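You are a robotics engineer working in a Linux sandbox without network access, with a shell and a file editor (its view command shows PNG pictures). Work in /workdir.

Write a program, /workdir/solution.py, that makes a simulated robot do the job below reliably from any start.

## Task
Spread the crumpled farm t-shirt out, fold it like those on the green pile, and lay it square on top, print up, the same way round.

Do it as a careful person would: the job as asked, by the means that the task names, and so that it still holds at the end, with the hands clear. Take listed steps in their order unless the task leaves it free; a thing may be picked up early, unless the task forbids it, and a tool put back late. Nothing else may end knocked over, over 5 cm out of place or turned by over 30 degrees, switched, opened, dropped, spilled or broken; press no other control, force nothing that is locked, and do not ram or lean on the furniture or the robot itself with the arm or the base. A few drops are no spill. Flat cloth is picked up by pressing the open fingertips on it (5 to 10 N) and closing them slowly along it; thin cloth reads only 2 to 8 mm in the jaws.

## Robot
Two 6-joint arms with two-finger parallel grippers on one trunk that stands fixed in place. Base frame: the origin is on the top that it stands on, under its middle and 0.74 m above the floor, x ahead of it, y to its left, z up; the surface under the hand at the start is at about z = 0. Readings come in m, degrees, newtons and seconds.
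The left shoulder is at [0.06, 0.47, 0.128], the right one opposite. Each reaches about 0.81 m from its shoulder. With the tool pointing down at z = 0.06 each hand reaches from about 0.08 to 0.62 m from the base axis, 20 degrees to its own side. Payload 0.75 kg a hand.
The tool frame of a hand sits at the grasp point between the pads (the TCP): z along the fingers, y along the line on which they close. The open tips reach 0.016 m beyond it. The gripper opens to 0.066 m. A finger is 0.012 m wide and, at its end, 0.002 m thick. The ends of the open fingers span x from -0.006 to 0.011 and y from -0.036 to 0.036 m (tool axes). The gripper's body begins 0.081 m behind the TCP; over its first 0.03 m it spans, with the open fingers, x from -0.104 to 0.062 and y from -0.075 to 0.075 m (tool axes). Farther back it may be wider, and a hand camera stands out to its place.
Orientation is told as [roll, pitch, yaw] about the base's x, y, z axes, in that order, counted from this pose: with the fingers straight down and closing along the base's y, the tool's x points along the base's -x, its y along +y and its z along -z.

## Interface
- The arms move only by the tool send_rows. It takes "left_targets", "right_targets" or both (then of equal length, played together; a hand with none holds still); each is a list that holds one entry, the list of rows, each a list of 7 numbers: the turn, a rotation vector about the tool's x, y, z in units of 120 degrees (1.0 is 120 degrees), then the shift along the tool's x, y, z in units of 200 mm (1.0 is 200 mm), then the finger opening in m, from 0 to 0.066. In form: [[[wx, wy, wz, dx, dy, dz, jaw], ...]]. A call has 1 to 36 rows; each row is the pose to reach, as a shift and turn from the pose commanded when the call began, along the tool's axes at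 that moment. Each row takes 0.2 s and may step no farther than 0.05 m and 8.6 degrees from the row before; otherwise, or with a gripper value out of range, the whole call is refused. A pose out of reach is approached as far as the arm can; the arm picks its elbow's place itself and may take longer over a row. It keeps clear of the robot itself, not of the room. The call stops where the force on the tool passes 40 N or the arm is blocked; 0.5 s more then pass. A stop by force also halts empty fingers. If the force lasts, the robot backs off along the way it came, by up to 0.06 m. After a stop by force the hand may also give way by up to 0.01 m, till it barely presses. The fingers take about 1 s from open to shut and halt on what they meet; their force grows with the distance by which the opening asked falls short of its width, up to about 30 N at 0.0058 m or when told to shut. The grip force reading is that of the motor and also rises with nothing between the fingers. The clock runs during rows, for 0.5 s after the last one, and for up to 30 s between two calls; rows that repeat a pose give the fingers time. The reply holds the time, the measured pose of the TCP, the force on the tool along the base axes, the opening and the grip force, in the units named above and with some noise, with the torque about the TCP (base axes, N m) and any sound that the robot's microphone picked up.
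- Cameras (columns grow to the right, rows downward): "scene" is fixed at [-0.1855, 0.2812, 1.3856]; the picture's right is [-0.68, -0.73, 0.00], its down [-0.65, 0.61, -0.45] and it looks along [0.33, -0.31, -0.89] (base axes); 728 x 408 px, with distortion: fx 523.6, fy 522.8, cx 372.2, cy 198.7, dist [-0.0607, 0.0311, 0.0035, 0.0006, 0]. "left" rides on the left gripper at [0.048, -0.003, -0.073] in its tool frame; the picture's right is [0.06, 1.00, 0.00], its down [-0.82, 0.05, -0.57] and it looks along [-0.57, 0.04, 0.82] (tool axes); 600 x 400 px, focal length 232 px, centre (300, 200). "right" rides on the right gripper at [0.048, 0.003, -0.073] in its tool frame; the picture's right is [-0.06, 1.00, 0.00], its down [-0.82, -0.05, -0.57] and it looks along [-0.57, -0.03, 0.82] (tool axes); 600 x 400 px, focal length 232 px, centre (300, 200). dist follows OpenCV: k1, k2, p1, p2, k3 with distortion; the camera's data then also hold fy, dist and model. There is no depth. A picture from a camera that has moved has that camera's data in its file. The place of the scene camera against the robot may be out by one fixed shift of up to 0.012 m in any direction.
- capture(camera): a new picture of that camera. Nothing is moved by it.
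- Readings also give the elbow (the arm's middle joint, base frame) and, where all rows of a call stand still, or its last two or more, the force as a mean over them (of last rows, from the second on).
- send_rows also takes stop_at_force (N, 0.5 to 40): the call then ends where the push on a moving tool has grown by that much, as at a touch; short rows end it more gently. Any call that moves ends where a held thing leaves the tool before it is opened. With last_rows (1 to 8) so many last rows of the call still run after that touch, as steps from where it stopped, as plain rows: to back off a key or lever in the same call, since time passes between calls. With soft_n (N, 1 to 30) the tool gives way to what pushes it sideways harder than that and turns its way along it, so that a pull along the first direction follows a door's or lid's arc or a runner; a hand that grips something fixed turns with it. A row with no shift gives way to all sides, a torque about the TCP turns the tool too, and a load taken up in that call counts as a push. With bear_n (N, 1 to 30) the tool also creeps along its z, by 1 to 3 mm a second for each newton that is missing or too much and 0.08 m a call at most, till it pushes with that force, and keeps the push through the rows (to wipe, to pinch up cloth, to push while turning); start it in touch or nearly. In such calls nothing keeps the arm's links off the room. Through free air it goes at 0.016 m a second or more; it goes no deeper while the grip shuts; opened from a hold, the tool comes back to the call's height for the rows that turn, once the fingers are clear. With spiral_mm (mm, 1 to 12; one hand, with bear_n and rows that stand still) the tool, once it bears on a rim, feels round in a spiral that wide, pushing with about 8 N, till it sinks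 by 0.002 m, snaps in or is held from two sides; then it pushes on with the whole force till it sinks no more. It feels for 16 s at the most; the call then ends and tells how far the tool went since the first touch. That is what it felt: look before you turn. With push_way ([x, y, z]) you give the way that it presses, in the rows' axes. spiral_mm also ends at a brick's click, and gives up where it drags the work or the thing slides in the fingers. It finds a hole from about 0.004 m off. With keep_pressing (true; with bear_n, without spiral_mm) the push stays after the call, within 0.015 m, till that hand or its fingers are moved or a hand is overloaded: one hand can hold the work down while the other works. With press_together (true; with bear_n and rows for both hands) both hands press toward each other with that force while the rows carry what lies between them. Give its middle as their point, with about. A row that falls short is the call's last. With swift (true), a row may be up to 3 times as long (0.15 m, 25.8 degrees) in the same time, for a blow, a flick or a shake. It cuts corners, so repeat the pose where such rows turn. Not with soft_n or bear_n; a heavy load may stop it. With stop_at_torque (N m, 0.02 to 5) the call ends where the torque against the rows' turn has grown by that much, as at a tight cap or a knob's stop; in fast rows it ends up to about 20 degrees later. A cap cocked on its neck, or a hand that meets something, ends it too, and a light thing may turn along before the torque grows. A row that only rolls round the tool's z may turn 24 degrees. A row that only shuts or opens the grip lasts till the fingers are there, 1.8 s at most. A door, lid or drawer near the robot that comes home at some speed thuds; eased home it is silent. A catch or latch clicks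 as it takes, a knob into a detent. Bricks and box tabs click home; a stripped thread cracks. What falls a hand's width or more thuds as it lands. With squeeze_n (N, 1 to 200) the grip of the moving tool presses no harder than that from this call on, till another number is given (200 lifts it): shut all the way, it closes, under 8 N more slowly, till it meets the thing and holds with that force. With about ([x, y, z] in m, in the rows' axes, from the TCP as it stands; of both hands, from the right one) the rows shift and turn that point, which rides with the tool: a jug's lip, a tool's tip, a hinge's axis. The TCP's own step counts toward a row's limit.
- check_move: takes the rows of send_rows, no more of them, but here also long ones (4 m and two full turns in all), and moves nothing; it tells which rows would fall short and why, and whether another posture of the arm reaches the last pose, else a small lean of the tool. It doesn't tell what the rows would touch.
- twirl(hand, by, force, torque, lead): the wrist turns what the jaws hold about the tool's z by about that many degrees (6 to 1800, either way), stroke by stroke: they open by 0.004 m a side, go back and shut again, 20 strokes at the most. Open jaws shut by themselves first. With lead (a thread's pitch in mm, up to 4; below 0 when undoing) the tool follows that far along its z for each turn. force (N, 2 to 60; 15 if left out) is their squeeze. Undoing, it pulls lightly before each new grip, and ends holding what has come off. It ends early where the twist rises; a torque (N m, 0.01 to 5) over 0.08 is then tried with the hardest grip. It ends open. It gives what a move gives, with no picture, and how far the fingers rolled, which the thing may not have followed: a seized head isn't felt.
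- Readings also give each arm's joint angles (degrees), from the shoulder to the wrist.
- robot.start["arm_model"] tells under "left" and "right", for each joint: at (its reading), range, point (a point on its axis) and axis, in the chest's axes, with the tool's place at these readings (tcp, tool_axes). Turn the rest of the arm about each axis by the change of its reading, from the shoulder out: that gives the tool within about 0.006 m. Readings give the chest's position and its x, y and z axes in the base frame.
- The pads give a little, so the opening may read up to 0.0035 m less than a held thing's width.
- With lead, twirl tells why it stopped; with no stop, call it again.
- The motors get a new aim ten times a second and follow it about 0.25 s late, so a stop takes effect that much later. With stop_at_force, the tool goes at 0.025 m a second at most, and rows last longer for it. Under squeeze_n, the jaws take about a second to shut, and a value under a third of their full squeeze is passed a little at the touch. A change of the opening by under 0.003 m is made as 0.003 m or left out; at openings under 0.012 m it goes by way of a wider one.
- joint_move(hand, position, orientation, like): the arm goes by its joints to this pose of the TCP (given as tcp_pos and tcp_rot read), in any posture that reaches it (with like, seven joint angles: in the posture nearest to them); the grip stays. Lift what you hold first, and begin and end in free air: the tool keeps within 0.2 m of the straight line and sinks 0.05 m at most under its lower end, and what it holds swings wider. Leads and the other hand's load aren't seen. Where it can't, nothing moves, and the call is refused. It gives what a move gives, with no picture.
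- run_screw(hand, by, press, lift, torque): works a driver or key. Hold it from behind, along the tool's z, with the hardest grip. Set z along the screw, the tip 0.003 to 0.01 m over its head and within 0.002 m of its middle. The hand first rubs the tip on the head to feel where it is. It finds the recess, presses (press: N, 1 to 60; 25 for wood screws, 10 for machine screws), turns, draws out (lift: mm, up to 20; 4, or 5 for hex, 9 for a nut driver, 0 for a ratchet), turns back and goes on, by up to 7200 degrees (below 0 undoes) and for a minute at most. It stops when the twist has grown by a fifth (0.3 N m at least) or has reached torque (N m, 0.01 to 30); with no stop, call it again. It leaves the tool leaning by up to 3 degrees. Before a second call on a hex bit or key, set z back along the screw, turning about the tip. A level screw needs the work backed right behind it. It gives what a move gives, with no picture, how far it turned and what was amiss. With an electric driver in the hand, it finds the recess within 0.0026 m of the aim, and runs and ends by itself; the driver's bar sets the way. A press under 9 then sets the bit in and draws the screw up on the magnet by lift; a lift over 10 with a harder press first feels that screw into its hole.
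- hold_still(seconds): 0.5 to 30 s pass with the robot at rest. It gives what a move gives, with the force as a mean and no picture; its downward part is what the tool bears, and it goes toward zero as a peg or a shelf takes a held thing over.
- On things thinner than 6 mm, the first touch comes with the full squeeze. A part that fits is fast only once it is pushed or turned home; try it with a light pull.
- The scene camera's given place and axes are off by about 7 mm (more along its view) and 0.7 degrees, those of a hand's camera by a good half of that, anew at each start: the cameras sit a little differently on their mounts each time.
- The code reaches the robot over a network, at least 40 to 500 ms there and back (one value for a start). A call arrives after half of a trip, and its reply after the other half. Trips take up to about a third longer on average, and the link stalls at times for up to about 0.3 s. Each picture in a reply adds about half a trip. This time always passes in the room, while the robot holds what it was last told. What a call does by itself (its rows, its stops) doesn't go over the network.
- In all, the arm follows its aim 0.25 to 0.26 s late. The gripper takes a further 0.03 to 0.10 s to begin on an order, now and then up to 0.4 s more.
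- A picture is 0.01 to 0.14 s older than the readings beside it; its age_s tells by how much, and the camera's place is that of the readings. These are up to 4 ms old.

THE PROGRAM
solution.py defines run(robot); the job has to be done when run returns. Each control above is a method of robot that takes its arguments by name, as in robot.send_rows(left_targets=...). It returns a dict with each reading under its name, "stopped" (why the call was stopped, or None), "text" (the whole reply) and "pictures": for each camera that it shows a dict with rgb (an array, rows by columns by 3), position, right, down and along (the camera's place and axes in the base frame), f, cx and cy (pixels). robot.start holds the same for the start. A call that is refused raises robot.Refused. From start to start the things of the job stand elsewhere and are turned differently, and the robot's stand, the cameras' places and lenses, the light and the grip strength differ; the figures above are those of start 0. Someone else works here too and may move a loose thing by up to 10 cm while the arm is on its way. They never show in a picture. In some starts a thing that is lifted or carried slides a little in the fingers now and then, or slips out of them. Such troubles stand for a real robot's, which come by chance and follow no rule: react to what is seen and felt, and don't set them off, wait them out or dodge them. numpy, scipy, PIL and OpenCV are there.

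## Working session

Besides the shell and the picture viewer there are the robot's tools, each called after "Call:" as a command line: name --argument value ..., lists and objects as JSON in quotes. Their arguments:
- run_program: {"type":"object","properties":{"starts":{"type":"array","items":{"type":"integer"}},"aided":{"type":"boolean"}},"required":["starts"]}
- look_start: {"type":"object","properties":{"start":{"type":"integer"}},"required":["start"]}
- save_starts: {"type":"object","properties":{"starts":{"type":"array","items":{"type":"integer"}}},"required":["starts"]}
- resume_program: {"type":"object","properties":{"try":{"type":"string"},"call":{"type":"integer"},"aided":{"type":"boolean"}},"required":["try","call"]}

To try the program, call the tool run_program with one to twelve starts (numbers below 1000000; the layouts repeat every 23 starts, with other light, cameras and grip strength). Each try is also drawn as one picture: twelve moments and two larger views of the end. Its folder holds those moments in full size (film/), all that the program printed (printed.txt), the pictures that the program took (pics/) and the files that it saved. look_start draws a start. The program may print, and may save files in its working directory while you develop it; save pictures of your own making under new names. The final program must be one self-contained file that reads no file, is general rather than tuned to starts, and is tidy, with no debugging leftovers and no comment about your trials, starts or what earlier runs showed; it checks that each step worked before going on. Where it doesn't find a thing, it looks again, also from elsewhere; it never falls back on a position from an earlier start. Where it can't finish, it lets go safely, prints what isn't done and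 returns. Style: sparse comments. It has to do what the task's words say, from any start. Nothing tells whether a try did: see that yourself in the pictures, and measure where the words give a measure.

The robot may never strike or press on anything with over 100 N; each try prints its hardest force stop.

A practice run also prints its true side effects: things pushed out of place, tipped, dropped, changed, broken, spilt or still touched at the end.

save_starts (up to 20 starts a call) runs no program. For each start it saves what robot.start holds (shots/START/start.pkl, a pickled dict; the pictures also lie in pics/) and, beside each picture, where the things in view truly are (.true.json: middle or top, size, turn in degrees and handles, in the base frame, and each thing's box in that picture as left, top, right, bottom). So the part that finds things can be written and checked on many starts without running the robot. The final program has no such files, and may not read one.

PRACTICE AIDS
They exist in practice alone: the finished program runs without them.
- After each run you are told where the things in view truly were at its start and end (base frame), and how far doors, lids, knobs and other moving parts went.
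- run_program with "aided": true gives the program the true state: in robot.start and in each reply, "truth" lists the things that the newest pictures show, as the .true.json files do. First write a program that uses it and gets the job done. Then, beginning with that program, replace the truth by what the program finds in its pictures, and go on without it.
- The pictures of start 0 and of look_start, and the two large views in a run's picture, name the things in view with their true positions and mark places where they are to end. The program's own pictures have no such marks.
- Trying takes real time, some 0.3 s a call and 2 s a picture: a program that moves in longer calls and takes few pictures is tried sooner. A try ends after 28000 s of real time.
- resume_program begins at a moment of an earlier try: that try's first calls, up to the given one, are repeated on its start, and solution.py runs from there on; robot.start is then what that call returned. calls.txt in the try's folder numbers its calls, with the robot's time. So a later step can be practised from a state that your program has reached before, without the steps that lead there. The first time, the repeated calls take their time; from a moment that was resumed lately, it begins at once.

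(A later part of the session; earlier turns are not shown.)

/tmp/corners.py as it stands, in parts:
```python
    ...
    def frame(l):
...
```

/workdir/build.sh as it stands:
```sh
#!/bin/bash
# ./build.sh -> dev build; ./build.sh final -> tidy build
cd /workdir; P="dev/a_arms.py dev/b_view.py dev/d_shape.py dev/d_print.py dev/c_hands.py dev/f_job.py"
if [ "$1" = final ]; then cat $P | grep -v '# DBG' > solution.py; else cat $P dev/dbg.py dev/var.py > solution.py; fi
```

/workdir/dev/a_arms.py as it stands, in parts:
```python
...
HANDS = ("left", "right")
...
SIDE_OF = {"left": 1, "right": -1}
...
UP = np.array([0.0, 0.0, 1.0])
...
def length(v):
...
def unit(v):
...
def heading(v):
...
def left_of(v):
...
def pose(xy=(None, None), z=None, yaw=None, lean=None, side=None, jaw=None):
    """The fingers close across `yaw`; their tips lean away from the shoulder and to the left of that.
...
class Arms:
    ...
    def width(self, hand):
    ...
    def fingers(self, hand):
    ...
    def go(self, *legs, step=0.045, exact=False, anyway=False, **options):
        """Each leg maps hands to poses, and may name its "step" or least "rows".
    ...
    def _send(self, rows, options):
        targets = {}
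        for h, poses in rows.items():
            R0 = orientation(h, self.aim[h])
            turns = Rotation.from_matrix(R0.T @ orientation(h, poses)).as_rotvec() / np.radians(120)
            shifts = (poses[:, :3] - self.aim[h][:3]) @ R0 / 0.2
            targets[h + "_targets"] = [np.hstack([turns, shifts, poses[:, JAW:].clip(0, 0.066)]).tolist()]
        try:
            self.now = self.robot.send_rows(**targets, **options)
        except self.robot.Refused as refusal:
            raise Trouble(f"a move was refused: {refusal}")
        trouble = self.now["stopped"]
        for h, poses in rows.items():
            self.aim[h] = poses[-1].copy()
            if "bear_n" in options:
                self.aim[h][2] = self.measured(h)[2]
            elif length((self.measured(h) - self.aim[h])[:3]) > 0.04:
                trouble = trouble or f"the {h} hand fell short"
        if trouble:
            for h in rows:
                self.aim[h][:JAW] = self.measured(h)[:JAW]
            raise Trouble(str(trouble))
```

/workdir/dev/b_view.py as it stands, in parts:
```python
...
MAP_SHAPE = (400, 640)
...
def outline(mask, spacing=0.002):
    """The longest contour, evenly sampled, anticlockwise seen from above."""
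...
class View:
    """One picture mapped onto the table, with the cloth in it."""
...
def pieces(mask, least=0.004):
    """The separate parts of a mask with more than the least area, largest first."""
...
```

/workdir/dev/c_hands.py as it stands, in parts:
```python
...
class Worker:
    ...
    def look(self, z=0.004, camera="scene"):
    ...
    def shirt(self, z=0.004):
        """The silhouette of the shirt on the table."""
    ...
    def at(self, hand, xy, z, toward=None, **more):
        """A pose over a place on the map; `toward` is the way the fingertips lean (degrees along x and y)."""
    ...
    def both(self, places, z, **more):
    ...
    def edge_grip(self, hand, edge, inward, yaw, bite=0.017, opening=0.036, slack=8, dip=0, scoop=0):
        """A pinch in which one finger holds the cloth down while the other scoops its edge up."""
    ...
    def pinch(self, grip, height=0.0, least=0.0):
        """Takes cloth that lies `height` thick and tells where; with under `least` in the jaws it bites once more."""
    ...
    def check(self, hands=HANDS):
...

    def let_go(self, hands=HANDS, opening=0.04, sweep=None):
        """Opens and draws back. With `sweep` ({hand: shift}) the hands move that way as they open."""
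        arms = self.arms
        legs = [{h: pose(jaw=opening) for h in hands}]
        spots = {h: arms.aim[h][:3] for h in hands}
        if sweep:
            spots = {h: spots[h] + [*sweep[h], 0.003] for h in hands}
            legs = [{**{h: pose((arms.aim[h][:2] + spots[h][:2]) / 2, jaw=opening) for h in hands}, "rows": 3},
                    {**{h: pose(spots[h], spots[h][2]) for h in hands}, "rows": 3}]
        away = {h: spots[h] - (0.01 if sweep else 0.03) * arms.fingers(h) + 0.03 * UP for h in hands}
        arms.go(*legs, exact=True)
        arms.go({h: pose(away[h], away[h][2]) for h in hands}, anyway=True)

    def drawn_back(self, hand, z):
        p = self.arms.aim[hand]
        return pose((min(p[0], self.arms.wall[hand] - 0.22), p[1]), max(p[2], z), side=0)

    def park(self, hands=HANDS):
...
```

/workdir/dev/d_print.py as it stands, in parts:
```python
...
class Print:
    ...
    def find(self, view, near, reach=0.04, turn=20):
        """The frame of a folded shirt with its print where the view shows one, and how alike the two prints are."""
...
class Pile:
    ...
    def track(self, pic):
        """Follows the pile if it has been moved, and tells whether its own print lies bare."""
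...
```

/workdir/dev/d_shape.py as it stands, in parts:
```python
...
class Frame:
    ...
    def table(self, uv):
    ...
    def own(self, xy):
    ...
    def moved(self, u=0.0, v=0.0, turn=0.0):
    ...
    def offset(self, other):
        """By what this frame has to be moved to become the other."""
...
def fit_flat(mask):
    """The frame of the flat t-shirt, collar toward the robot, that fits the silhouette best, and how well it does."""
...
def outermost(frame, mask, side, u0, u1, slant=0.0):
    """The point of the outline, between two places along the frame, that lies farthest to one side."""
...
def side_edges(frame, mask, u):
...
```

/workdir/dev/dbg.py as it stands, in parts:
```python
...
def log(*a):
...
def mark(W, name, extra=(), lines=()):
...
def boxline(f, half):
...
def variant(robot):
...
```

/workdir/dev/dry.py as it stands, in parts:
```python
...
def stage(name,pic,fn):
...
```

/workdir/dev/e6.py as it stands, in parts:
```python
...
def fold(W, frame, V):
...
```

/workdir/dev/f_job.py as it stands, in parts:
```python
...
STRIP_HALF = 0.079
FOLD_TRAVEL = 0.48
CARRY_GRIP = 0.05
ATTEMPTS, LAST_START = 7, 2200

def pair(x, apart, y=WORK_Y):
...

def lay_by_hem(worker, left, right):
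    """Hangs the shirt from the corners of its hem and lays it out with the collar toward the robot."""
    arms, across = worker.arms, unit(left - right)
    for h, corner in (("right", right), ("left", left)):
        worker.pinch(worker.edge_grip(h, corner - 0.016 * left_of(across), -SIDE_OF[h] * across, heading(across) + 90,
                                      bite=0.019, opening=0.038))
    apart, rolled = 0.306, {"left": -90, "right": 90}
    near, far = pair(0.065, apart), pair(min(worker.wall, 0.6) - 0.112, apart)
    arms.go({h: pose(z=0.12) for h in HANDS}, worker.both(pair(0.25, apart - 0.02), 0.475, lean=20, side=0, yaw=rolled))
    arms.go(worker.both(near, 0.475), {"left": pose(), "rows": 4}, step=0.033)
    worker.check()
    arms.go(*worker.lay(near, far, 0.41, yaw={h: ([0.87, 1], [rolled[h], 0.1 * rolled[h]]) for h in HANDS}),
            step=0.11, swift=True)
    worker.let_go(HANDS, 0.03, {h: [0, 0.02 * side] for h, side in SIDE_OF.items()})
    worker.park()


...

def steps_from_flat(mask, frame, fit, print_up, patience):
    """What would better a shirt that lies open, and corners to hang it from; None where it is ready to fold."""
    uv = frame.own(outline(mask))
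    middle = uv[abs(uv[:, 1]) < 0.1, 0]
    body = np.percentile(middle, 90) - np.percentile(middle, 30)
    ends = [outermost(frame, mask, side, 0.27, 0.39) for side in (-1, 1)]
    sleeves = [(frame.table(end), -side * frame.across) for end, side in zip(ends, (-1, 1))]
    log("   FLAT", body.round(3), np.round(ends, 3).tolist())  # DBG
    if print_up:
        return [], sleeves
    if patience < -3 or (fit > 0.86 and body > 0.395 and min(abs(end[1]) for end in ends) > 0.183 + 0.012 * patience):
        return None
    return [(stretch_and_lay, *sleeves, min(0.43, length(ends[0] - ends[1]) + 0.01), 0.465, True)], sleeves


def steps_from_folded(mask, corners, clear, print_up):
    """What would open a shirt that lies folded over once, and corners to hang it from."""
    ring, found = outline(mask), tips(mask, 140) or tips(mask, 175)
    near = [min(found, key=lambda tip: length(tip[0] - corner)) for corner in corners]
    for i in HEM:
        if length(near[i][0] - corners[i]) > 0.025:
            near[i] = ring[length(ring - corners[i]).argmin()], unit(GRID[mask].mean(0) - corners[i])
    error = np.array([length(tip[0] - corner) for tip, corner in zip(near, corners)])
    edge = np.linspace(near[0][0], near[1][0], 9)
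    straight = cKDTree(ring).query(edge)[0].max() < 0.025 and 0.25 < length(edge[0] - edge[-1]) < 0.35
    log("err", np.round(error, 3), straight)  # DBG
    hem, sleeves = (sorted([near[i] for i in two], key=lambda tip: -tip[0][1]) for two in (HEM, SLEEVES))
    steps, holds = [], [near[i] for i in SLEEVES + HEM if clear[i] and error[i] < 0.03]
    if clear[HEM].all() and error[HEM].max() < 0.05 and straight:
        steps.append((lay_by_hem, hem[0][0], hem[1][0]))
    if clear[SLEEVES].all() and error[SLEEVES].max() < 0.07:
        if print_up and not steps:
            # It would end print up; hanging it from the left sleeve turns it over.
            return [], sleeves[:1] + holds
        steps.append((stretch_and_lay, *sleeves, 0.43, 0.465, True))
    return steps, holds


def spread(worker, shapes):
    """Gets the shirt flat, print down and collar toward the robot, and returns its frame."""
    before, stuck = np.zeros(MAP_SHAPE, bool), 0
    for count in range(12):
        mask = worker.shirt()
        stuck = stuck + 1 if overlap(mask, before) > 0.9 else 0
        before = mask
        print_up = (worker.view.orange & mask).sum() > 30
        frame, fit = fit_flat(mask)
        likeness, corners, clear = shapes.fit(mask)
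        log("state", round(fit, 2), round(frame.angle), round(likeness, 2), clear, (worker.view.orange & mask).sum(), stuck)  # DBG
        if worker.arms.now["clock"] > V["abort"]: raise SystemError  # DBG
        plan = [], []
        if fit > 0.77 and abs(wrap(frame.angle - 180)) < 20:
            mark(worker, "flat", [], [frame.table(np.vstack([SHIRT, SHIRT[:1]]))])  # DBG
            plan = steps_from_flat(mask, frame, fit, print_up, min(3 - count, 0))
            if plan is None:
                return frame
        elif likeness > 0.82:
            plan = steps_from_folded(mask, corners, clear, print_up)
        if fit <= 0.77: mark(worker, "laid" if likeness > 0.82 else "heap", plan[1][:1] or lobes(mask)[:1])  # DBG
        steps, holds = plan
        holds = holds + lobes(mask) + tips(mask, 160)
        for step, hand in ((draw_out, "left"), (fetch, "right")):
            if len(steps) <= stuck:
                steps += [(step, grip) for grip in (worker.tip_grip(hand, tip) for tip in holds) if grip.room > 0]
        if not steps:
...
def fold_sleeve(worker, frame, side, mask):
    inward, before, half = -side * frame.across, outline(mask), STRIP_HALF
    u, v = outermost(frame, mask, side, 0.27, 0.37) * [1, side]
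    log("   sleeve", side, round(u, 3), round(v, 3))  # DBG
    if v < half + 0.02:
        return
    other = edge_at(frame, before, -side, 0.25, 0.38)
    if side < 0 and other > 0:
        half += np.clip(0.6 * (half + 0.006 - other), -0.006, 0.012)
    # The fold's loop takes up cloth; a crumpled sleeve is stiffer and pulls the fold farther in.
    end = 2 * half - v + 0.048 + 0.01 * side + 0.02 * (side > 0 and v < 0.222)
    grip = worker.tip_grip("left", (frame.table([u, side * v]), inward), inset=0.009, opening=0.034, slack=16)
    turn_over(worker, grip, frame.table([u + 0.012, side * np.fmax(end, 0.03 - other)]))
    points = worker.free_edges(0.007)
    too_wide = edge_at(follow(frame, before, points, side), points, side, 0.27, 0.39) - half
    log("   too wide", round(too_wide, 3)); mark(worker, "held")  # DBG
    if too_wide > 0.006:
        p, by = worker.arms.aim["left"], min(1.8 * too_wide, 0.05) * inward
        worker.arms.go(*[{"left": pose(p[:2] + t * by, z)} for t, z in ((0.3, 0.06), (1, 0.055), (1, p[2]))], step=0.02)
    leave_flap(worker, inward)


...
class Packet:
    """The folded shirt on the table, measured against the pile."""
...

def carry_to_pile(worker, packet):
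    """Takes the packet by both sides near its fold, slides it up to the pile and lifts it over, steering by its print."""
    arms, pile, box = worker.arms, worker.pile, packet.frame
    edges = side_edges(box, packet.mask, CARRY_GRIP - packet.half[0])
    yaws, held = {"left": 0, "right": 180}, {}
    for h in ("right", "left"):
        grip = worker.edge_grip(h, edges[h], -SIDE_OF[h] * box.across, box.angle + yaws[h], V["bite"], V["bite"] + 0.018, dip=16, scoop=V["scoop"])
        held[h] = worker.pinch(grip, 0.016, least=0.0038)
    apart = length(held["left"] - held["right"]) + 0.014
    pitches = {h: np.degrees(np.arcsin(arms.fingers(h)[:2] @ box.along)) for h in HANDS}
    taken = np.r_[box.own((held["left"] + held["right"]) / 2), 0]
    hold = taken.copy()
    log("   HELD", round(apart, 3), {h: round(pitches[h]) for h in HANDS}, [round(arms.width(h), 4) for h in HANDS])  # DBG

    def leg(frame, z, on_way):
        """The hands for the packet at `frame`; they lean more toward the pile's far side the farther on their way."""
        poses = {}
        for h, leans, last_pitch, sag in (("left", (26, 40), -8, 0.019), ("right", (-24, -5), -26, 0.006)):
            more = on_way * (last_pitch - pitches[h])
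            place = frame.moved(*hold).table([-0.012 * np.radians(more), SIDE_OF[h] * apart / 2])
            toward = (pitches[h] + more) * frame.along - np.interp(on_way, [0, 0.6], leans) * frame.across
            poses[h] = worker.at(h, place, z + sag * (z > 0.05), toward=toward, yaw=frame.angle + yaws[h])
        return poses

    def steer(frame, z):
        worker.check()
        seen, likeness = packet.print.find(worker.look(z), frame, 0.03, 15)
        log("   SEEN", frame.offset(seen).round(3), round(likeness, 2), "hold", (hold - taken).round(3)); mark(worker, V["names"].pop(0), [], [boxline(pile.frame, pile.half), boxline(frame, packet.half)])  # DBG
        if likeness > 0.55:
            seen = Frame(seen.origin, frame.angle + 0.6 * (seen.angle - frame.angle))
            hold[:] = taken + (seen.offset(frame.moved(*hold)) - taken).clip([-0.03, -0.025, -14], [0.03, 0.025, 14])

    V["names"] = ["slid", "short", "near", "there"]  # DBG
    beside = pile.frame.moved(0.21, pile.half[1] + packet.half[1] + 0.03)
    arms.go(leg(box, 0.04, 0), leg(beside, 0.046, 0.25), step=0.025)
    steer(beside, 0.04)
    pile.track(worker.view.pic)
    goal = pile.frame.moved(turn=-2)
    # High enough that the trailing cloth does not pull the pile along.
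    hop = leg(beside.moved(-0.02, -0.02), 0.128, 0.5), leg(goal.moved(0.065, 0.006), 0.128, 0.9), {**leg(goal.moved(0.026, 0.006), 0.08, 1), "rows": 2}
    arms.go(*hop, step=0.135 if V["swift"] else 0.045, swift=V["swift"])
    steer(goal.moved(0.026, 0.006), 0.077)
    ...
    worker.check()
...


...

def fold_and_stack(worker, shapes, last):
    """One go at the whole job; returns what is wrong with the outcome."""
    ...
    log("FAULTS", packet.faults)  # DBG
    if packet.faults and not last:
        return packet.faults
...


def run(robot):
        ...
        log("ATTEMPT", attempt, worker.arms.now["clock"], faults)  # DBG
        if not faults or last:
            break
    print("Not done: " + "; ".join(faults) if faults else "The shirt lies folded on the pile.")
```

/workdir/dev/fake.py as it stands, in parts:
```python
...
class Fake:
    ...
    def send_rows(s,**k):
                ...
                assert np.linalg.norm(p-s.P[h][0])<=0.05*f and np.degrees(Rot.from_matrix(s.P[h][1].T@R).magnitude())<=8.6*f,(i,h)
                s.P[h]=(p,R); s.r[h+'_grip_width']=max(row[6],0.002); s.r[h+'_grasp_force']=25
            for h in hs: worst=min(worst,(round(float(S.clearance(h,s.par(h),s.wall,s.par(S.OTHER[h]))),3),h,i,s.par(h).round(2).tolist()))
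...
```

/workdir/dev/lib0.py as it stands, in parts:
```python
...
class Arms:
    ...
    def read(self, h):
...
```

View /workdir/v/a.jpg

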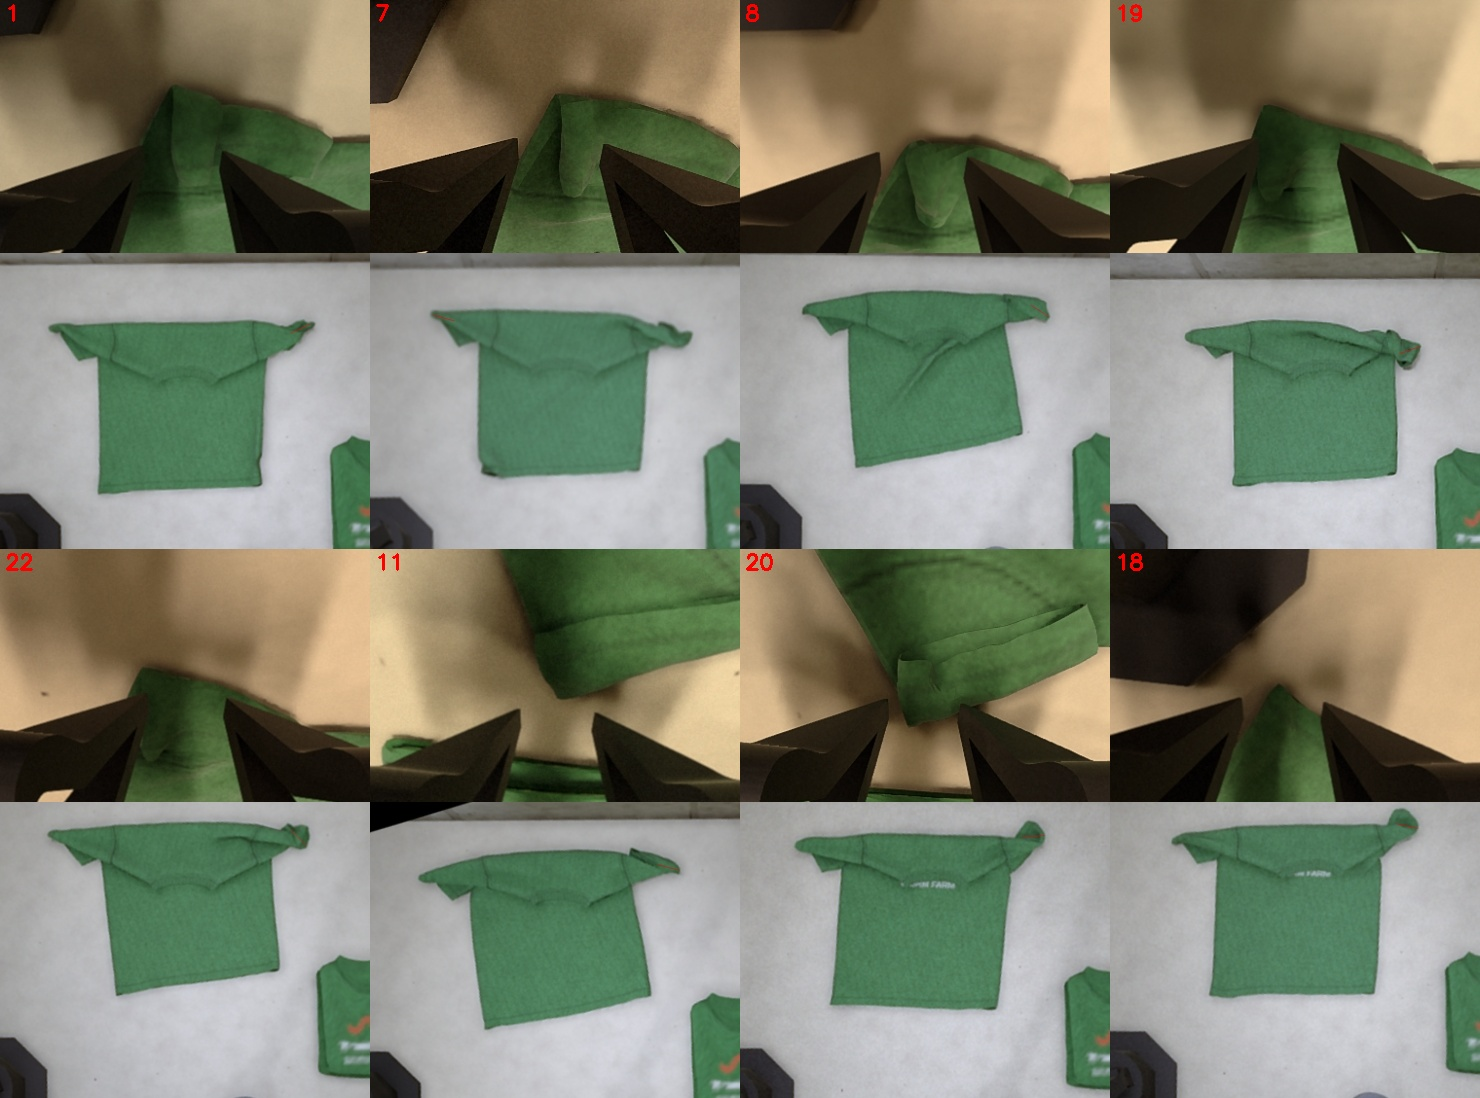

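```bash
cd /workdir && cp dev/f_job.py dev/old/f_job_020.py && cp dev/c_hands.py dev/old/c_hands_020.py && python - <<'E'
import re
p='dev/f_job.py'; s=open(p).read()
def rep(a,b):
    global s
    assert s.count(a)==1,(s.count(a),a)
    s=s.replace(a,b)
rep('''FOLD_TRAVEL = 0.48
CARRY_GRIP = 0.05
''','''FOLD_TRAVEL = 0.485
CARRY_GRIP = 0.052
FLAT_SLEEVE = 0.222
''')
rep('''def lay_by_hem(worker, left, right):
    """Hangs the shirt from the corners of its hem and lays it out with the collar toward the robot."""
    arms, across = worker.arms, unit(left - right)
    for h, corner in (("right", right), ("left", left)):
        worker.pinch(worker.edge_grip(h, corner - 0.016 * left_of(across), -SIDE_OF[h] * across, heading(across) + 90,
                                      bite=0.019, opening=0.038))
''','''def lay_by_hem(worker, left, right, ahead=1):
    """Hangs the shirt, which lies `ahead` of its hem or not, from the hem's corners and lays it out collar first."""
    arms, across = worker.arms, unit(left - right)
    back = ahead * left_of(across)
    for h, corner in (("right", right), ("left", left)):
        worker.pinch(worker.edge_grip(h, corner - 0.016 * back, -SIDE_OF[h] * across, heading(back), 0.019, 0.038))
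''')
rep('''    arms.go({h: pose(z=0.12) for h in HANDS}, worker.both(pair(0.25, apart - 0.02), 0.475, lean=20, side=0, yaw=rolled))
''','''    arms.go({h: pose(arms.aim[h][:2] - [0.06 * (ahead < 0), 0], 0.12) for h in HANDS},
            worker.both(pair(0.25, apart - 0.02), 0.475, lean=20, side=0, yaw=rolled))
''')
rep('''    worker.let_go(HANDS, 0.03, {h: [0, 0.02 * side] for h, side in SIDE_OF.items()})''',
'''    worker.let_go(HANDS, 0.03, {h: [0, 0.02 * side] for h, side in SIDE_OF.items()})''')
a=s.index('def steps_from_flat'); b=s.index('def steps_from_folded')
s=s[:a]+'''def steps_from_flat(mask, frame, fit, print_up, times):
    """What would better a shirt that lies open, and corners to hang it from; None where it is ready to fold."""
    uv = frame.own(outline(mask))
    middle = uv[abs(uv[:, 1]) < 0.1, 0]
    body = np.percentile(middle, 90) - np.percentile(middle, 30)
    ends = [outermost(frame, mask, side, 0.27, 0.39) for side in (-1, 1)]
    sleeves = [(frame.table(end), -side * frame.across) for end, side in zip(ends, (-1, 1))]
    log("   FLAT", body.round(3), np.round(ends, 3).tolist())  # DBG
    steps = [(stretch_and_lay, *sleeves, min(0.43, length(ends[0] - ends[1]) + 0.01), 0.465, True)]
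    if print_up:
        return [], sleeves
    if fit < 0.88 - 0.02 * times or body < 0.403 - 0.008 * times:
        return steps, sleeves
    if times < 1 and (-ends[0][1] < FLAT_SLEEVE or ends[1][1] < 0.18):
        hem = [frame.table(outermost(frame, mask, side, -0.03, 0.08, -0.6)) for side in (-1, 1)]
        return [(lay_by_hem, *hem, -1)] + steps, sleeves
    return None


'''+s[b:]
rep('''    before, stuck = np.zeros(MAP_SHAPE, bool), 0
    for count in range(12):''','''    before, stuck, times_flat = np.zeros(MAP_SHAPE, bool), 0, 0
    for _ in range(12):''')
rep('''            plan = steps_from_flat(mask, frame, fit, print_up, min(3 - count, 0))
            if plan is None:
                return frame
''','''            plan = steps_from_flat(mask, frame, fit, print_up, times_flat)
            if plan is None:
                return frame
            times_flat += not print_up
''')
rep('''    inward, before, half = -side * frame.across, outline(mask), STRIP_HALF
    u, v = outermost(frame, mask, side, 0.27, 0.37) * [1, side]
''','''    inward, before = -side * frame.across, outline(mask)
    u, v = outermost(frame, mask, side, 0.27, 0.335) * [1, side]
    half = STRIP_HALF - 0.005 * (v < FLAT_SLEEVE)
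''')
rep('''        half += np.clip(0.6 * (half + 0.006 - other), -0.006, 0.012)
    # The fold's loop takes up cloth; a crumpled sleeve is stiffer and pulls the fold farther in.
    end = 2 * half - v + 0.048 + 0.01 * side + 0.02 * (side > 0 and v < 0.222)''',
'''        half += np.clip(0.6 * (STRIP_HALF + 0.006 - other), -0.006, 0.012)
    # The fold's loop takes up cloth; a sleeve with its cuff turned up is stiffer and pulls the fold farther in.
    end = 2 * half - v + 0.048 + 0.01 * side + 0.02 * (side > 0 and v < FLAT_SLEEVE)''')
a=s.index('def carry_to_pile'); b=s.index('def fold_and_stack')
s=s[:a]+'''def carry_to_pile(worker, packet):
    """Takes the packet by both sides near its fold, slides it behind the pile and draws it on, steering by its print."""
    arms, pile, box = worker.arms, worker.pile, packet.frame
    edges = side_edges(box, packet.mask, CARRY_GRIP - packet.half[0])
    yaws, held = {"left": 0, "right": 180}, {}
    for h in ("right", "left"):
        grip = worker.edge_grip(h, edges[h], -SIDE_OF[h] * box.across, box.angle + yaws[h], bite=0.031, opening=0.049,
                                dip=16, scoop=14)
        held[h] = worker.pinch(grip, 0.016, least=0.0038)
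    apart = length(held["left"] - held["right"]) + 0.014
    first = {h: np.degrees(np.arcsin(arms.fingers(h)[:2] @ box.along)) for h in HANDS}
    # How the fingers lean, along and across the packet: as taken, behind the pile, lifted and on the pile.
    leans = {"left": [(first["left"], -26), (5, -42), (3, -45), (-8, -40)],
             "right": [(first["right"], 24), (-5, 20), (-14, 14), (-26, 5)]}
    taken = box.own((held["left"] + held["right"]) / 2)
    correction = np.zeros(3)
    log("   HELD", round(apart, 3), {h: round(first[h]) for h in HANDS}, [round(arms.width(h), 4) for h in HANDS])  # DBG

    def leg(frame, z, stage):
        poses = {}
        for h, sag in (("left", 0.019), ("right", 0.006)):
            lean = leans[h][stage]
            place = frame.moved(*taken).moved(*correction).table([-0.012 * np.radians(lean[0] - first[h]), SIDE_OF[h] * apart / 2])
            poses[h] = worker.at(h, place, z + sag * (z > 0.05), toward=frame.table(lean) - frame.origin,
                                 yaw=frame.angle + yaws[h])
        return poses

    def steer(frame):
        worker.check()
        seen, likeness = packet.print.find(worker.look(0.077), frame, 0.03, 12)
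        error = frame.moved(*packet.print.place).offset(seen.moved(*packet.print.place))
        log("   SEEN", error.round(3), round(likeness, 2), "corr", correction.round(3)); mark(worker, V["names"].pop(0), [], [boxline(pile.frame, pile.half), boxline(frame, packet.half)])  # DBG
        if likeness > 0.55:
            correction[:] = (correction - error * [1, 1, 0.4 * (likeness > 0.66)]).clip([-0.025, -0.02, -8], [0.025, 0.02, 8])

    V["names"] = ["short", "near", "there"]  # DBG
    pile.track(worker.look().pic)
    goal = pile.frame.moved(turn=1)
    arms.go(leg(box, 0.04, 0), leg(goal.moved(0.26, V["aside"]), 0.048, 1), step=0.025)
    worker.check()
    worker.look(0.03); mark(worker, "slid", [], [boxline(pile.frame, pile.half), boxline(goal.moved(0.26, V["aside"]), packet.half)])  # DBG
    # Lengthwise, so that the folds stay shut, and so high that the trailing cloth does not pull the pile along.
    correction[1] = 0.005
    arms.go(leg(goal.moved(0.225, 0.2 * V["aside"] - 0.007), 0.128, 2), leg(goal.moved(0.065), 0.128, 3),
            {**leg(goal.moved(0.026), 0.08, 3), "rows": 2}, step=0.135 if V["swift"] else 0.045, swift=V["swift"])
    steer(goal.moved(0.026))
    arms.go(leg(goal.moved(0.02), 0.092, 3), leg(goal.moved(0.008), 0.082, 3), step=0.015)
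    steer(goal.moved(0.008))
    arms.go(leg(goal, 0.07, 3), step=0.015)
    steer(goal)  # DBG
    worker.check()
    # The outstretched left arm sags as it draws back.
    worker.let_go(HANDS, 0.036, {"left": 0.024 * goal.across + 0.004 * goal.along, "right": -0.02 * goal.across},
                  {"left": 0.018})
    arms.go({h: pose(arms.aim[h][:2] + by, 0.17) for h, by in (("left", [0.06, 0.06]), ("right", [0.1, 0]))}, anyway=True)
    worker.park()


def faults_on_pile(worker, packet):
    pile = worker.pile
    seen, likeness = packet.print.find(worker.look(0.077), pile.frame, 0.03, 15)
    off = pile.frame.offset(seen)
    edges = View(worker.view.pic, 0.052)
    uv = pile.frame.own(np.vstack([outline(piece) for piece in pieces(edges.cloth)]))
    (far, left), (near, right) = uv.max(0) - pile.half, -uv.min(0) - pile.half
    worker.view = edges; mark(worker, "done", [], [boxline(pile.frame, pile.half), boxline(seen, packet.half)])  # DBG
    log("DONE", off.round(3), round(likeness, 2), "far near left right", np.round([far, near, left, right], 3))  # DBG
    return [fault for fault, found in (
        ("it is not square on the pile", (abs(off) > [0.013, 0.014, 9]).any() or far < 0),
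        ("it sticks out over the pile", far > 0.028 or near > 0.022 or max(left, right) > 0.018),
        ("it is not smooth on the pile", likeness < 0.87)) if found]


'''+s[b:]
rep('''    if packet.faults and not last:''','''    if packet.faults and not last and not V["force"]:''')
rep('''        if not faults or last:
            break''','''        if V["force"]: V["next"](); continue  # DBG
        if not faults or last:
            break''')
open(p,'w').write(s)

p='dev/c_hands.py'; s=open(p).read()
a=s.index('    def let_go'); b=s.index('    def drawn_back')
s=s[:a]+'''    def let_go(self, hands=HANDS, opening=0.04, sweep=None, rise=None):
        """Opens and draws back. With `sweep` ({hand: shift}) the hands move that way, and `rise`, as they open."""
        arms = self.arms
        legs = [{h: pose(jaw=opening) for h in hands}]
        spots = {h: arms.aim[h][:3] for h in hands}
        if sweep:
            spots = {h: spots[h] + [*sweep[h], (rise or {}).get(h, 0.002)] for h in hands}
            legs = [{**{h: pose((arms.aim[h][:2] + spots[h][:2]) / 2, spots[h][2], jaw=opening) for h in hands},
                     "rows": 3}, {**{h: pose(spots[h]) for h in hands}, "rows": 3}]
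        away = {h: spots[h] - (0.01 if sweep else 0.03) * arms.fingers(h) + 0.03 * UP for h in hands}
        arms.go(*legs, exact=True)
        arms.go({h: pose(away[h], away[h][2]) for h in hands}, anyway=True)

'''+s[b:]
open(p,'w').write(s)
E
cat > dev/var.py <<'E'

V = dict(abort=9999, aside=0.035, swift=True, force=False)
def setup(robot):
    global ATTEMPTS
    k = variant(robot)
    ATTEMPTS = 2
    def choose(i):
        V.update(swift=i % 2 == 0, aside=(0.035, 0.035, 0.09)[k // 2 % 3])
        log("variant", k, dict(swift=V["swift"], aside=V["aside"]))
    V.update(abort=620, force=True, next=lambda: choose(k + 1))
    choose(k)
E
./build.sh; cat > /tmp/t4.py <<'E'
import sys; sys.path.insert(0,'/workdir/dev')
from dry import *
for run,st in (('020',8),('020',18),('020',7),('020',22)):
    P,f,W=setup(run,st)
    for a,sw in ((0.035,True),(0.09,False)):
        S.V.update(swift=sw,aside=a)
        def tr():
            p=S.Packet(W); print(p.faults); S.carry_to_pile(W,p); f.cur=P[at(run,st,'DONE')]; print(S.faults_on_pile(W,p))
        stage(f'carry {st} {a}',P[at(run,st,'PACKET')],tr)
    def re():
        m=W.shirt(); fr,fit=S.fit_flat(m); pl=S.steps_from_flat(m,fr,fit,False,0); print(pl and pl[0][0][0].__name__)
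        if pl: pl[0][0][0](W,*pl[0][0][1:])
    stage('relay',P[at(run,st,'   FLAT')],re)
E
sed -i 's/max(row\[6\],0.002)/max(row[6],0.005)/' dev/fake.py; python /tmp/t4.py; grep -E "DONE|grip" /tmp/t/log.txt | tail -20
```

```text
== carry 8 0.035
[]
t 20.4 rows 15 tight (-0.006, 'left', 9, [0.39, 0.17, 0.04, 11.13, 23.56, -18.57, 0.0])
['it sticks out over the pile']
   cpu 1.9 robot 36.8
== carry 8 0.09
[]
t 57.2 rows 15 tight (-0.006, 'left', 9, [0.39, 0.17, 0.04, 11.13, 23.68, -18.42, 0.0])
['it sticks out over the pile']
   cpu 1.8 robot 37.2
== relay
lay_by_hem
t 79.2 rows 12 tight (-0.002, 'right', 5, [0.4, -0.21, 0.14, 2.07, 11.51, -9.86, 0.0])
   cpu 1.4 robot 31.0
== carry 18 0.035
[]
t 19.8 rows 15 tight (0.001, 'left', 9, [0.41, 0.17, 0.04, 5.76, 21.06, -21.37, 0.0])
[]
   cpu 2.2 robot 36.6
== carry 18 0.09
[]
t 56.4 rows 15 tight (0.0, 'left', 9, [0.41, 0.17, 0.04, 5.76, 21.15, -21.27, 0.0])
[]
   cpu 2.2 robot 37.0
== relay
None
   cpu 0.2 robot 0.0
== carry 7 0.035
["it is not of the pile's size"]
t 12.0 rows 15 tight (-0.021, 'right', 9, [0.37, 0.12, 0.04, 165.87, 37.54, -28.04, 0.0])
t 30.4 rows 6 tight (0.004, 'right', 5, [0.12, -0.36, 0.08, 181.73, -12.08, 25.21, 0.0])
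['it sticks out over the pile']
   cpu 1.8 robot 37.0
== carry 7 0.09
["it is not of the pile's size"]
t 49.0 rows 15 tight (-0.021, 'right', 9, [0.37, 0.12, 0.04, 165.87, 37.54, -28.04, 0.0])
t 67.8 rows 6 tight (0.004, 'right', 5, [0.12, -0.36, 0.08, 181.73, -12.08, 25.21, 0.0])
['it sticks out over the pile']
   cpu 1.8 robot 37.4
== relay
lay_by_hem
   cpu 0.8 robot 31.4
== carry 22 0.035
["it is not of the pile's size"]
['it sticks out over the pile']
   cpu 1.5 robot 36.2
== carry 22 0.09
["it is not of the pile's size"]
['it sticks out over the pile']
   cpu 1.6 robot 36.6
== relay
lay_by_hem
   cpu 0.8 robot 31.0
DONE [-0.003  0.009 -8.   ] 0.88 far near left right [0.018 0.019 0.009 0.002]
   grip right [0.418, 0.032, 0.018, 185.757, 14.661, 7.553, 0.0] 0.019
   grip left [0.403, 0.188, 0.018, 5.757, 11.354, -11.274, 0.0] 0.059
DONE [-0.003  0.009 -8.   ] 0.88 far near left right [0.018 0.019 0.009 0.002]
   grip right [0.364, 0.101, 0.018, 165.867, 23.611, -29.412, 0.0] 0.014
   grip left [0.436, 0.276, 0.018, -22.133, 5.416, -15.578, 0.0] 0.025
DONE [-0.001  0.004 -3.   ] 0.91 far near left right [0.01  0.009 0.031 0.013]
   grip right [0.364, 0.101, 0.018, 165.867, 23.611, -29.412, 0.0] 0.014
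   grip left [0.436, 0.276, 0.018, -22.133, 5.418, -15.577, 0.0] 0.025
DONE [-0.001  0.004 -3.   ] 0.91 far near left right [0.01  0.009 0.031 0.013]
   grip right [0.491, 0.012, 0.018, -3.886, 24.584, -31.553, 0.0] 0.017
   grip left [0.51, 0.298, 0.018, -11.886, 27.654, 4.387, 0.0] 0.016
   grip right [0.414, 0.024, 0.018, 180.908, 12.859, 9.521, 0.0] 0.021
   grip left [0.411, 0.217, 0.018, 0.908, 9.483, -12.887, 0.0] 0.067
DONE [-0.002  0.008 -2.   ] 0.91 far near left right [0.011 0.01  0.039 0.023]
   grip right [0.414, 0.024, 0.018, 180.908, 12.859, 9.521, 0.0] 0.021
   grip left [0.411, 0.217, 0.018, 0.908, 9.572, -12.821, 0.0] 0.065
DONE [-0.002  0.008 -2.   ] 0.91 far near left right [0.011 0.01  0.039 0.023]
   grip right [0.493, -0.016, 0.018, -0.031, 19.315, -20.271, 0.0] 0.023
   grip left [0.493, 0.284, 0.018, -0.031, 0.0, 0.0, 0.0] 0.027
```

```bash
cd /workdir && grep -n -B12 -A8 "fell short" runs/020_start21/log.txt | sed -E 's/wall=[0-9]+ //; s/send_rows //' | cut -c1-220; grep -n -B7 -A8 "MISSED 0.0324" runs/020_start21/log.txt | sed -E 's/wall=[0-9]+ //; s/send_rows //' | cut -c1-200;  grep -n -B6 -A3 "PINCHSTOP" runs/020_start18/log.txt | sed -E 's/wall=[0-9]+ //; s/send_rows //' | cut -c1-260
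```

```text
115-#83 t=177.7 stop=None [] | l p=[0.4802, 0.0983, 0.0272] r=[-4.2, -31.7, -91.6] F=[2.6, -1.4, 0.6] w=0.0017 g=33.1 
116-#84 t=179.6 stop=None [] | l p=[0.4805, 0.1096, 0.0243] r=[-4.2, -32.0, -91.5] F=[3.7, -4.0, -0.1] w=0.0264 g=0.4 
117-#85 t=180.6 stop=None [] | l p=[0.4769, 0.1159, 0.0578] r=[-4.2, -31.7, -91.7] F=[1.4, -0.4, -2.0] w=0.0264 g=0.0 
118-#86 t=185.1 stop=None [] | l p=[0.2634, 0.5441, 0.1948] r=[-0.2, -0.1, 19.8] F=[-2.3, -0.6, -2.1] w=0.0264 g=0.0 
119-#87 pic scene t=None ([[0.478, 0.267, 0.011], [0.479, 0.092, 0.019], [0.137, 0.183, 0.027], [0.169, 0.387, 0.007]], [0.062, 0.159, 0.002], 0.7, 0.038)
120-   PROFILE fold_hem 1 [0.512 0.131] 177.4   86   74   74   76   74   71   68
121-   sleeve -1 0.321 0.237
122-   grip left [0.202, 0.373, 0.018, -92.618, -13.202, 20.043, 0.0] 0.018
123-#88 t=189.3 stop=None [] | l p=[0.1723, 0.3777, 0.0658] r=[1.9, 24.0, -91.9] F=[-0.8, -0.3, 1.9] w=0.0324 g=0.0 
124-#89 pic left t=None ([[0.478, 0.267, 0.011], [0.479, 0.092, 0.019], [0.137, 0.183, 0.027], [0.169, 0.387, 0.007]], [0.062, 0.159, 0.002], 0.7, 0.038)
125-   sight left [-0.028  0.014] [-0.002  0.002] 1.0 645.0
126-#90 t=190.9 stop=None [] | l p=[0.172, 0.378, 0.0653] r=[1.9, 24.0, -91.9] F=[-0.4, -0.4, 1.1] w=0.0324 g=0.1 
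127:trouble the left hand fell short
128-#91 t=192.3 stop=None [] | l p=[0.1705, 0.3825, 0.073] r=[1.2, 25.1, -92.3] F=[-0.3, -1.3, -2.7] w=0.0403 g=0.1 | r p=[0.3088, -0.4471, 0.2088] r=[-0.1, 0.8, 5.0] F=[0.8, 0.6, -2.9] w=0.0403 g=0.1 
129-#92 t=193.3 stop=None [] | l p=[0.1933, 0.3627, 0.1044] r=[1.3, 24.5, -92.1] F=[-1.4, 1.5, -0.4] w=0.0403 g=0.0 | r p=[0.309, -0.4491, 0.2275] r=[-0.1, 0.9, 5.0] F=[1.0, 0.9, -1.6] w=0.0403 g=0.1 
130-#93 t=197.5 stop=None [] | l p=[0.2684, 0.5483, 0.1958] r=[0.2, 1.4, 19.1] F=[-1.6, -0.6, -1.7] w=0.0403 g=0.1 
131-#94 t=198.6 stop=None [] | r p=[0.312, -0.449, 0.2031] r=[-0.1, -0.5, 5.0] F=[1.5, -0.2, 1.2] w=0.0403 g=0.0 
132-#95 t=199.8 stop=None [] | l p=[0.269, 0.5492, 0.1966] r=[0.2, 1.2, 19.5] F=[-2.6, -1.2, -1.1] w=0.0403 g=0.0 | r p=[0.3118, -0.4491, 0.2021] r=[-0.1, -0.4, 5.0] F=[1.4, -0.8, 2.1] w=0.0403 g=0.0 
133-#96 pic scene t=None ([[0.478, 0.267, 0.011], [0.479, 0.092, 0.019], [0.137, 0.183, 0.027], [0.169, 0.387, 0.007]], [0.062, 0.159, 0.002], 0.7, 0.038)
134-   PROFILE fold_sleeve -1 [0.512 0.131] 177.3  152  155  155  156  207  229  165
135-   hem -1 [ 0.003 -0.141]
148-   rest -1 [ 0.31  -0.233]
149-   grip left [0.216, 0.369, 0.018, -93.054, -8.393, 13.622, 0.0] 0.019
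150-#106 t=223.3 stop=None [] | l p=[0.1873, 0.3847, 0.0621] r=[-0.4, 15.9, -93.3] F=[-0.3, -0.3, 1.2] w=0.0324 g=0.1 
151-#107 pic left t=None ([[0.458, 0.173, 0.011], [0.479, 0.092, 0.019], [0.137, 0.183, 0.027], [0.185, 0.383, 0.007]], [0.062, 0.16, 0.002], 0.61, 0.041)
152-   sight left [-0.028  0.012] [-0.002  0.002] 0.98 683.0
153-#108 t=224.9 stop=None [] | l p=[0.1861, 0.3806, 0.0419] r=[-0.2, 15.9, -93.1] F=[0.7, 0.2, 1.6] w=0.0324 g=0.0 
154-#109 t=225.8 stop=None ['bear_n', 'squeeze_n', 'push_way'] | l p=[0.1861, 0.3806, 0.0416] r=[-0.2, 15.9, -93.1] F=[0.2, -0.8, 2.0] w=0.0324 g=0.0 
155:   MISSED 0.0324
156-#110 t=227.6 stop=None [] | l p=[0.1824, 0.3902, 0.0568] r=[-0.9, 16.9, -93.5] F=[-0.1, -1.3, -3.7] w=0.0343 g=0.0 
157-#111 pic left t=None ([[0.458, 0.173, 0.011], [0.479, 0.092, 0.019], [0.137, 0.183, 0.027], [0.185, 0.383, 0.007]], [0.062, 0.16, 0.002], 0.61, 0.041)
158-   sight left [-0.03   0.014] [ 0.002 -0.002] 0.98 654.0
159-#112 t=229.1 stop=None [] | l p=[0.1901, 0.3696, 0.0255] r=[0.8, 16.0, -92.7] F=[1.4, 1.0, 1.6] w=0.0343 g=0.0 
160-#113 t=231.9 stop=None ['bear_n', 'squeeze_n', 'push_way'] | l p=[0.1903, 0.3686, 0.019] r=[1.1, 15.9, -92.8] F=[-0.1, -0.5, 9.3] w=0.0031 g=33.4 
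161-#114 t=235.8 stop=None [] | l p=[0.1718, 0.1013, 0.0298] r=[-0.7, 41.1, -93.3] F=[-0.5, 5.8, 3.2] w=0.0029 g=33.2 
162-#115 t=237.8 stop=None [] | l p=[0.1713, 0.0846, 0.0303] r=[-0.2, 40.7, -93.2] F=[-0.2, 6.3, 0.6] w=0.0259 g=0.1 
163-#116 t=238.7 stop=None [] | l p=[0.1698, 0.0795, 0.0572] r=[-0.3, 42.2, -93.0] F=[0.8, -0.5, -2.8] w=0.0259 g=0.1 
187-   grip left [0.406, 0.187, 0.018, 5.757, 11.576, -11.046, 0.0] 0.036
188-#138 t=319.4 stop=None [] | l p=[0.3704, 0.2085, 0.0748] r=[-15.2, 0.0, 5.4] F=[-3.2, 1.7, 0.2] w=0.0525 g=0.0 
189-#139 pic left t=None ([[0.49, 0.187, 0.007], [0.48, 0.113, 0.017], [0.465, 0.183, 0.029], [0.443, 0.128, 0.01]], [0.56, 0.149, 0.005], 0.25, 0.053)
190-   sight left [-0.033  0.015] [ 0.01  -0.008] 0.95 899.0
191-#140 t=321.4 stop=None [] | l p=[0.387, 0.1965, 0.0415] r=[-15.7, -0.5, 6.1] F=[0.7, -0.3, 1.8] w=0.0525 g=0.0 
192-#141 t=324.1 stop=stopped in row 10 (left hand): the force on the tool passed its limit at 40 N (the readings are from after the stop); the commanded pose is now the measured one ['bear_n', 'squeeze_n', 'push_way'] | l p=[0.3889, 0.1914, 0.0251] r=[-20.6, 
193:   PINCHSTOP 0.0446
194-#142 t=327.2 stop=None ['squeeze_n'] | l p=[0.3887, 0.19, 0.03] r=[-20.8, 0.2, 5.7] F=[0.2, -1.7, 2.2] w=0.0079 g=25.2 ['stops so far: 1, the hardest at 40 N']
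195-   HELD 0.116 {'left': 0, 'right': 6} [0.0079, 0.0059]
196-#143 t=329.8 stop=None [] | l p=[0.3456, 0.0327, 0.0461] r=[-28.1, 10.8, -2.8] F=[-4.4, 3.3, 0.9] w=0.0069 g=26.2 | r p=[0.3366, -0.0657, 0.0427] r=[-16.4, -0.9, -179.9] F=[2.9, 4.5, -1.3] w=0.0059 g=21.8 ['stops so far: 1, the hardest at 40 N']
```

```bash
cd /workdir && python - <<'E'
import glob,re,numpy as np
out=[]
for f in glob.glob('runs/01[5-9]_start*/log.txt')+glob.glob('runs/02*_start*/log.txt'):
    for l in open(f):
        if 'bear_n' in l:
            for h,p,r,w in re.findall(r'\| (\w) p=(\[.*?\]) r=(\[.*?\]) F=.*? w=([\d.]+)',l):
                p=np.array(eval(p)); d=np.hypot(p[0]-0.06,abs(p[1])-0.47) if (h=='l')==(p[1]>0) else 9
                if d<0.175: out.append((round(d,3),h,p.round(3).tolist(),r,w,f[5:-8],l.split()[0]))
for o in sorted(out)[:30]: print(*o)
E
grep -c "fell short" runs/01[5-9]_start*/log.txt | grep -v ":0"
```

```text
0.141 l [0.19, 0.417, 0.024] [3.6, 23.0, -41.4] 0.0033 019_start13 #51
0.145 l [0.153, 0.359, 0.036] [0.7, 11.7, -88.6] 0.0348 018_start8 #86
0.146 l [0.145, 0.352, 0.021] [1.4, 16.2, -90.5] 0.0034 018_start21 #117
0.146 l [0.147, 0.353, 0.017] [1.1, 11.9, -87.1] 0.0023 020_start18 #98
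0.149 l [0.154, 0.354, 0.037] [0.6, 7.8, -90.8] 0.035 018_start18 #94
0.149 l [0.175, 0.375, 0.055] [0.9, 15.8, -90.5] 0.035 017_start3 #125
0.15 l [0.176, 0.374, 0.044] [0.9, 11.7, -84.7] 0.0322 019_start3 #202
0.151 l [0.171, 0.367, 0.044] [0.9, 11.7, -92.8] 0.0 017_start9 #113
0.151 l [0.186, 0.386, 0.045] [1.3, 23.3, -91.6] 0.0348 017_start6 #86
0.153 l [0.174, 0.368, 0.05] [0.3, 8.0, -91.3] 0.0344 019_start6 #85
0.153 l [0.176, 0.37, 0.039] [0.6, 16.2, -90.8] 0.0441 019_start3 #105
0.153 l [0.18, 0.375, 0.018] [1.0, 16.1, -91.0] 0.0028 017_start3 #129
0.154 l [0.101, 0.322, 0.018] [1.2, 8.1, -97.0] 0.0035 019_start15 #6
0.154 l [0.155, 0.349, 0.016] [1.7, 11.6, -88.3] 0.0032 018_start8 #90
0.154 l [0.167, 0.359, 0.036] [0.9, 12.2, -95.0] 0.0325 017_start24 #97
0.154 l [0.19, 0.387, 0.021] [-0.7, 28.1, -92.4] 0.0022 017_start10 #85
0.155 l [0.186, 0.381, 0.042] [-0.2, 15.9, -93.1] 0.0324 020_start21 #109
0.156 l [0.154, 0.345, 0.018] [1.5, 8.1, -91.2] 0.0036 018_start18 #98
0.157 l [0.147, 0.34, 0.02] [1.2, 12.2, -91.2] 0.0038 018_start21 #69
0.158 l [0.188, 0.378, 0.018] [2.8, 23.8, -91.6] 0.0033 017_start6 #90
0.159 l [0.178, 0.364, 0.018] [1.5, 11.9, -84.8] 0.0035 019_start3 #206
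0.16 l [0.182, 0.367, 0.034] [0.5, 7.6, -88.7] 0.0322 018_start1 #117
0.16 l [0.186, 0.371, 0.04] [0.7, 7.7, -90.0] 0.035 017_start17 #94
0.161 l [0.16, 0.344, 0.019] [1.2, -0.3, -90.3] 0.0035 019_start10 #84
0.161 l [0.167, 0.349, 0.016] [1.4, 12.3, -94.9] 0.0032 017_start24 #101
0.161 l [0.174, 0.357, 0.017] [1.3, 12.3, -92.6] 0.0031 017_start9 #117
0.161 l [0.182, 0.366, 0.043] [0.6, 0.0, -88.9] 0.0324 019_start17 #102
0.162 l [0.171, 0.352, 0.02] [1.4, 3.8, -91.9] 0.0031 015_start21 #84
0.163 l [0.167, 0.346, 0.017] [2.2, 8.1, -90.7] 0.0033 019_start13 #190
0.164 l [0.157, 0.338, 0.016] [0.8, 0.0, -90.1] 0.0024 015_start7 #127
runs/018_start7/log.txt:1
```

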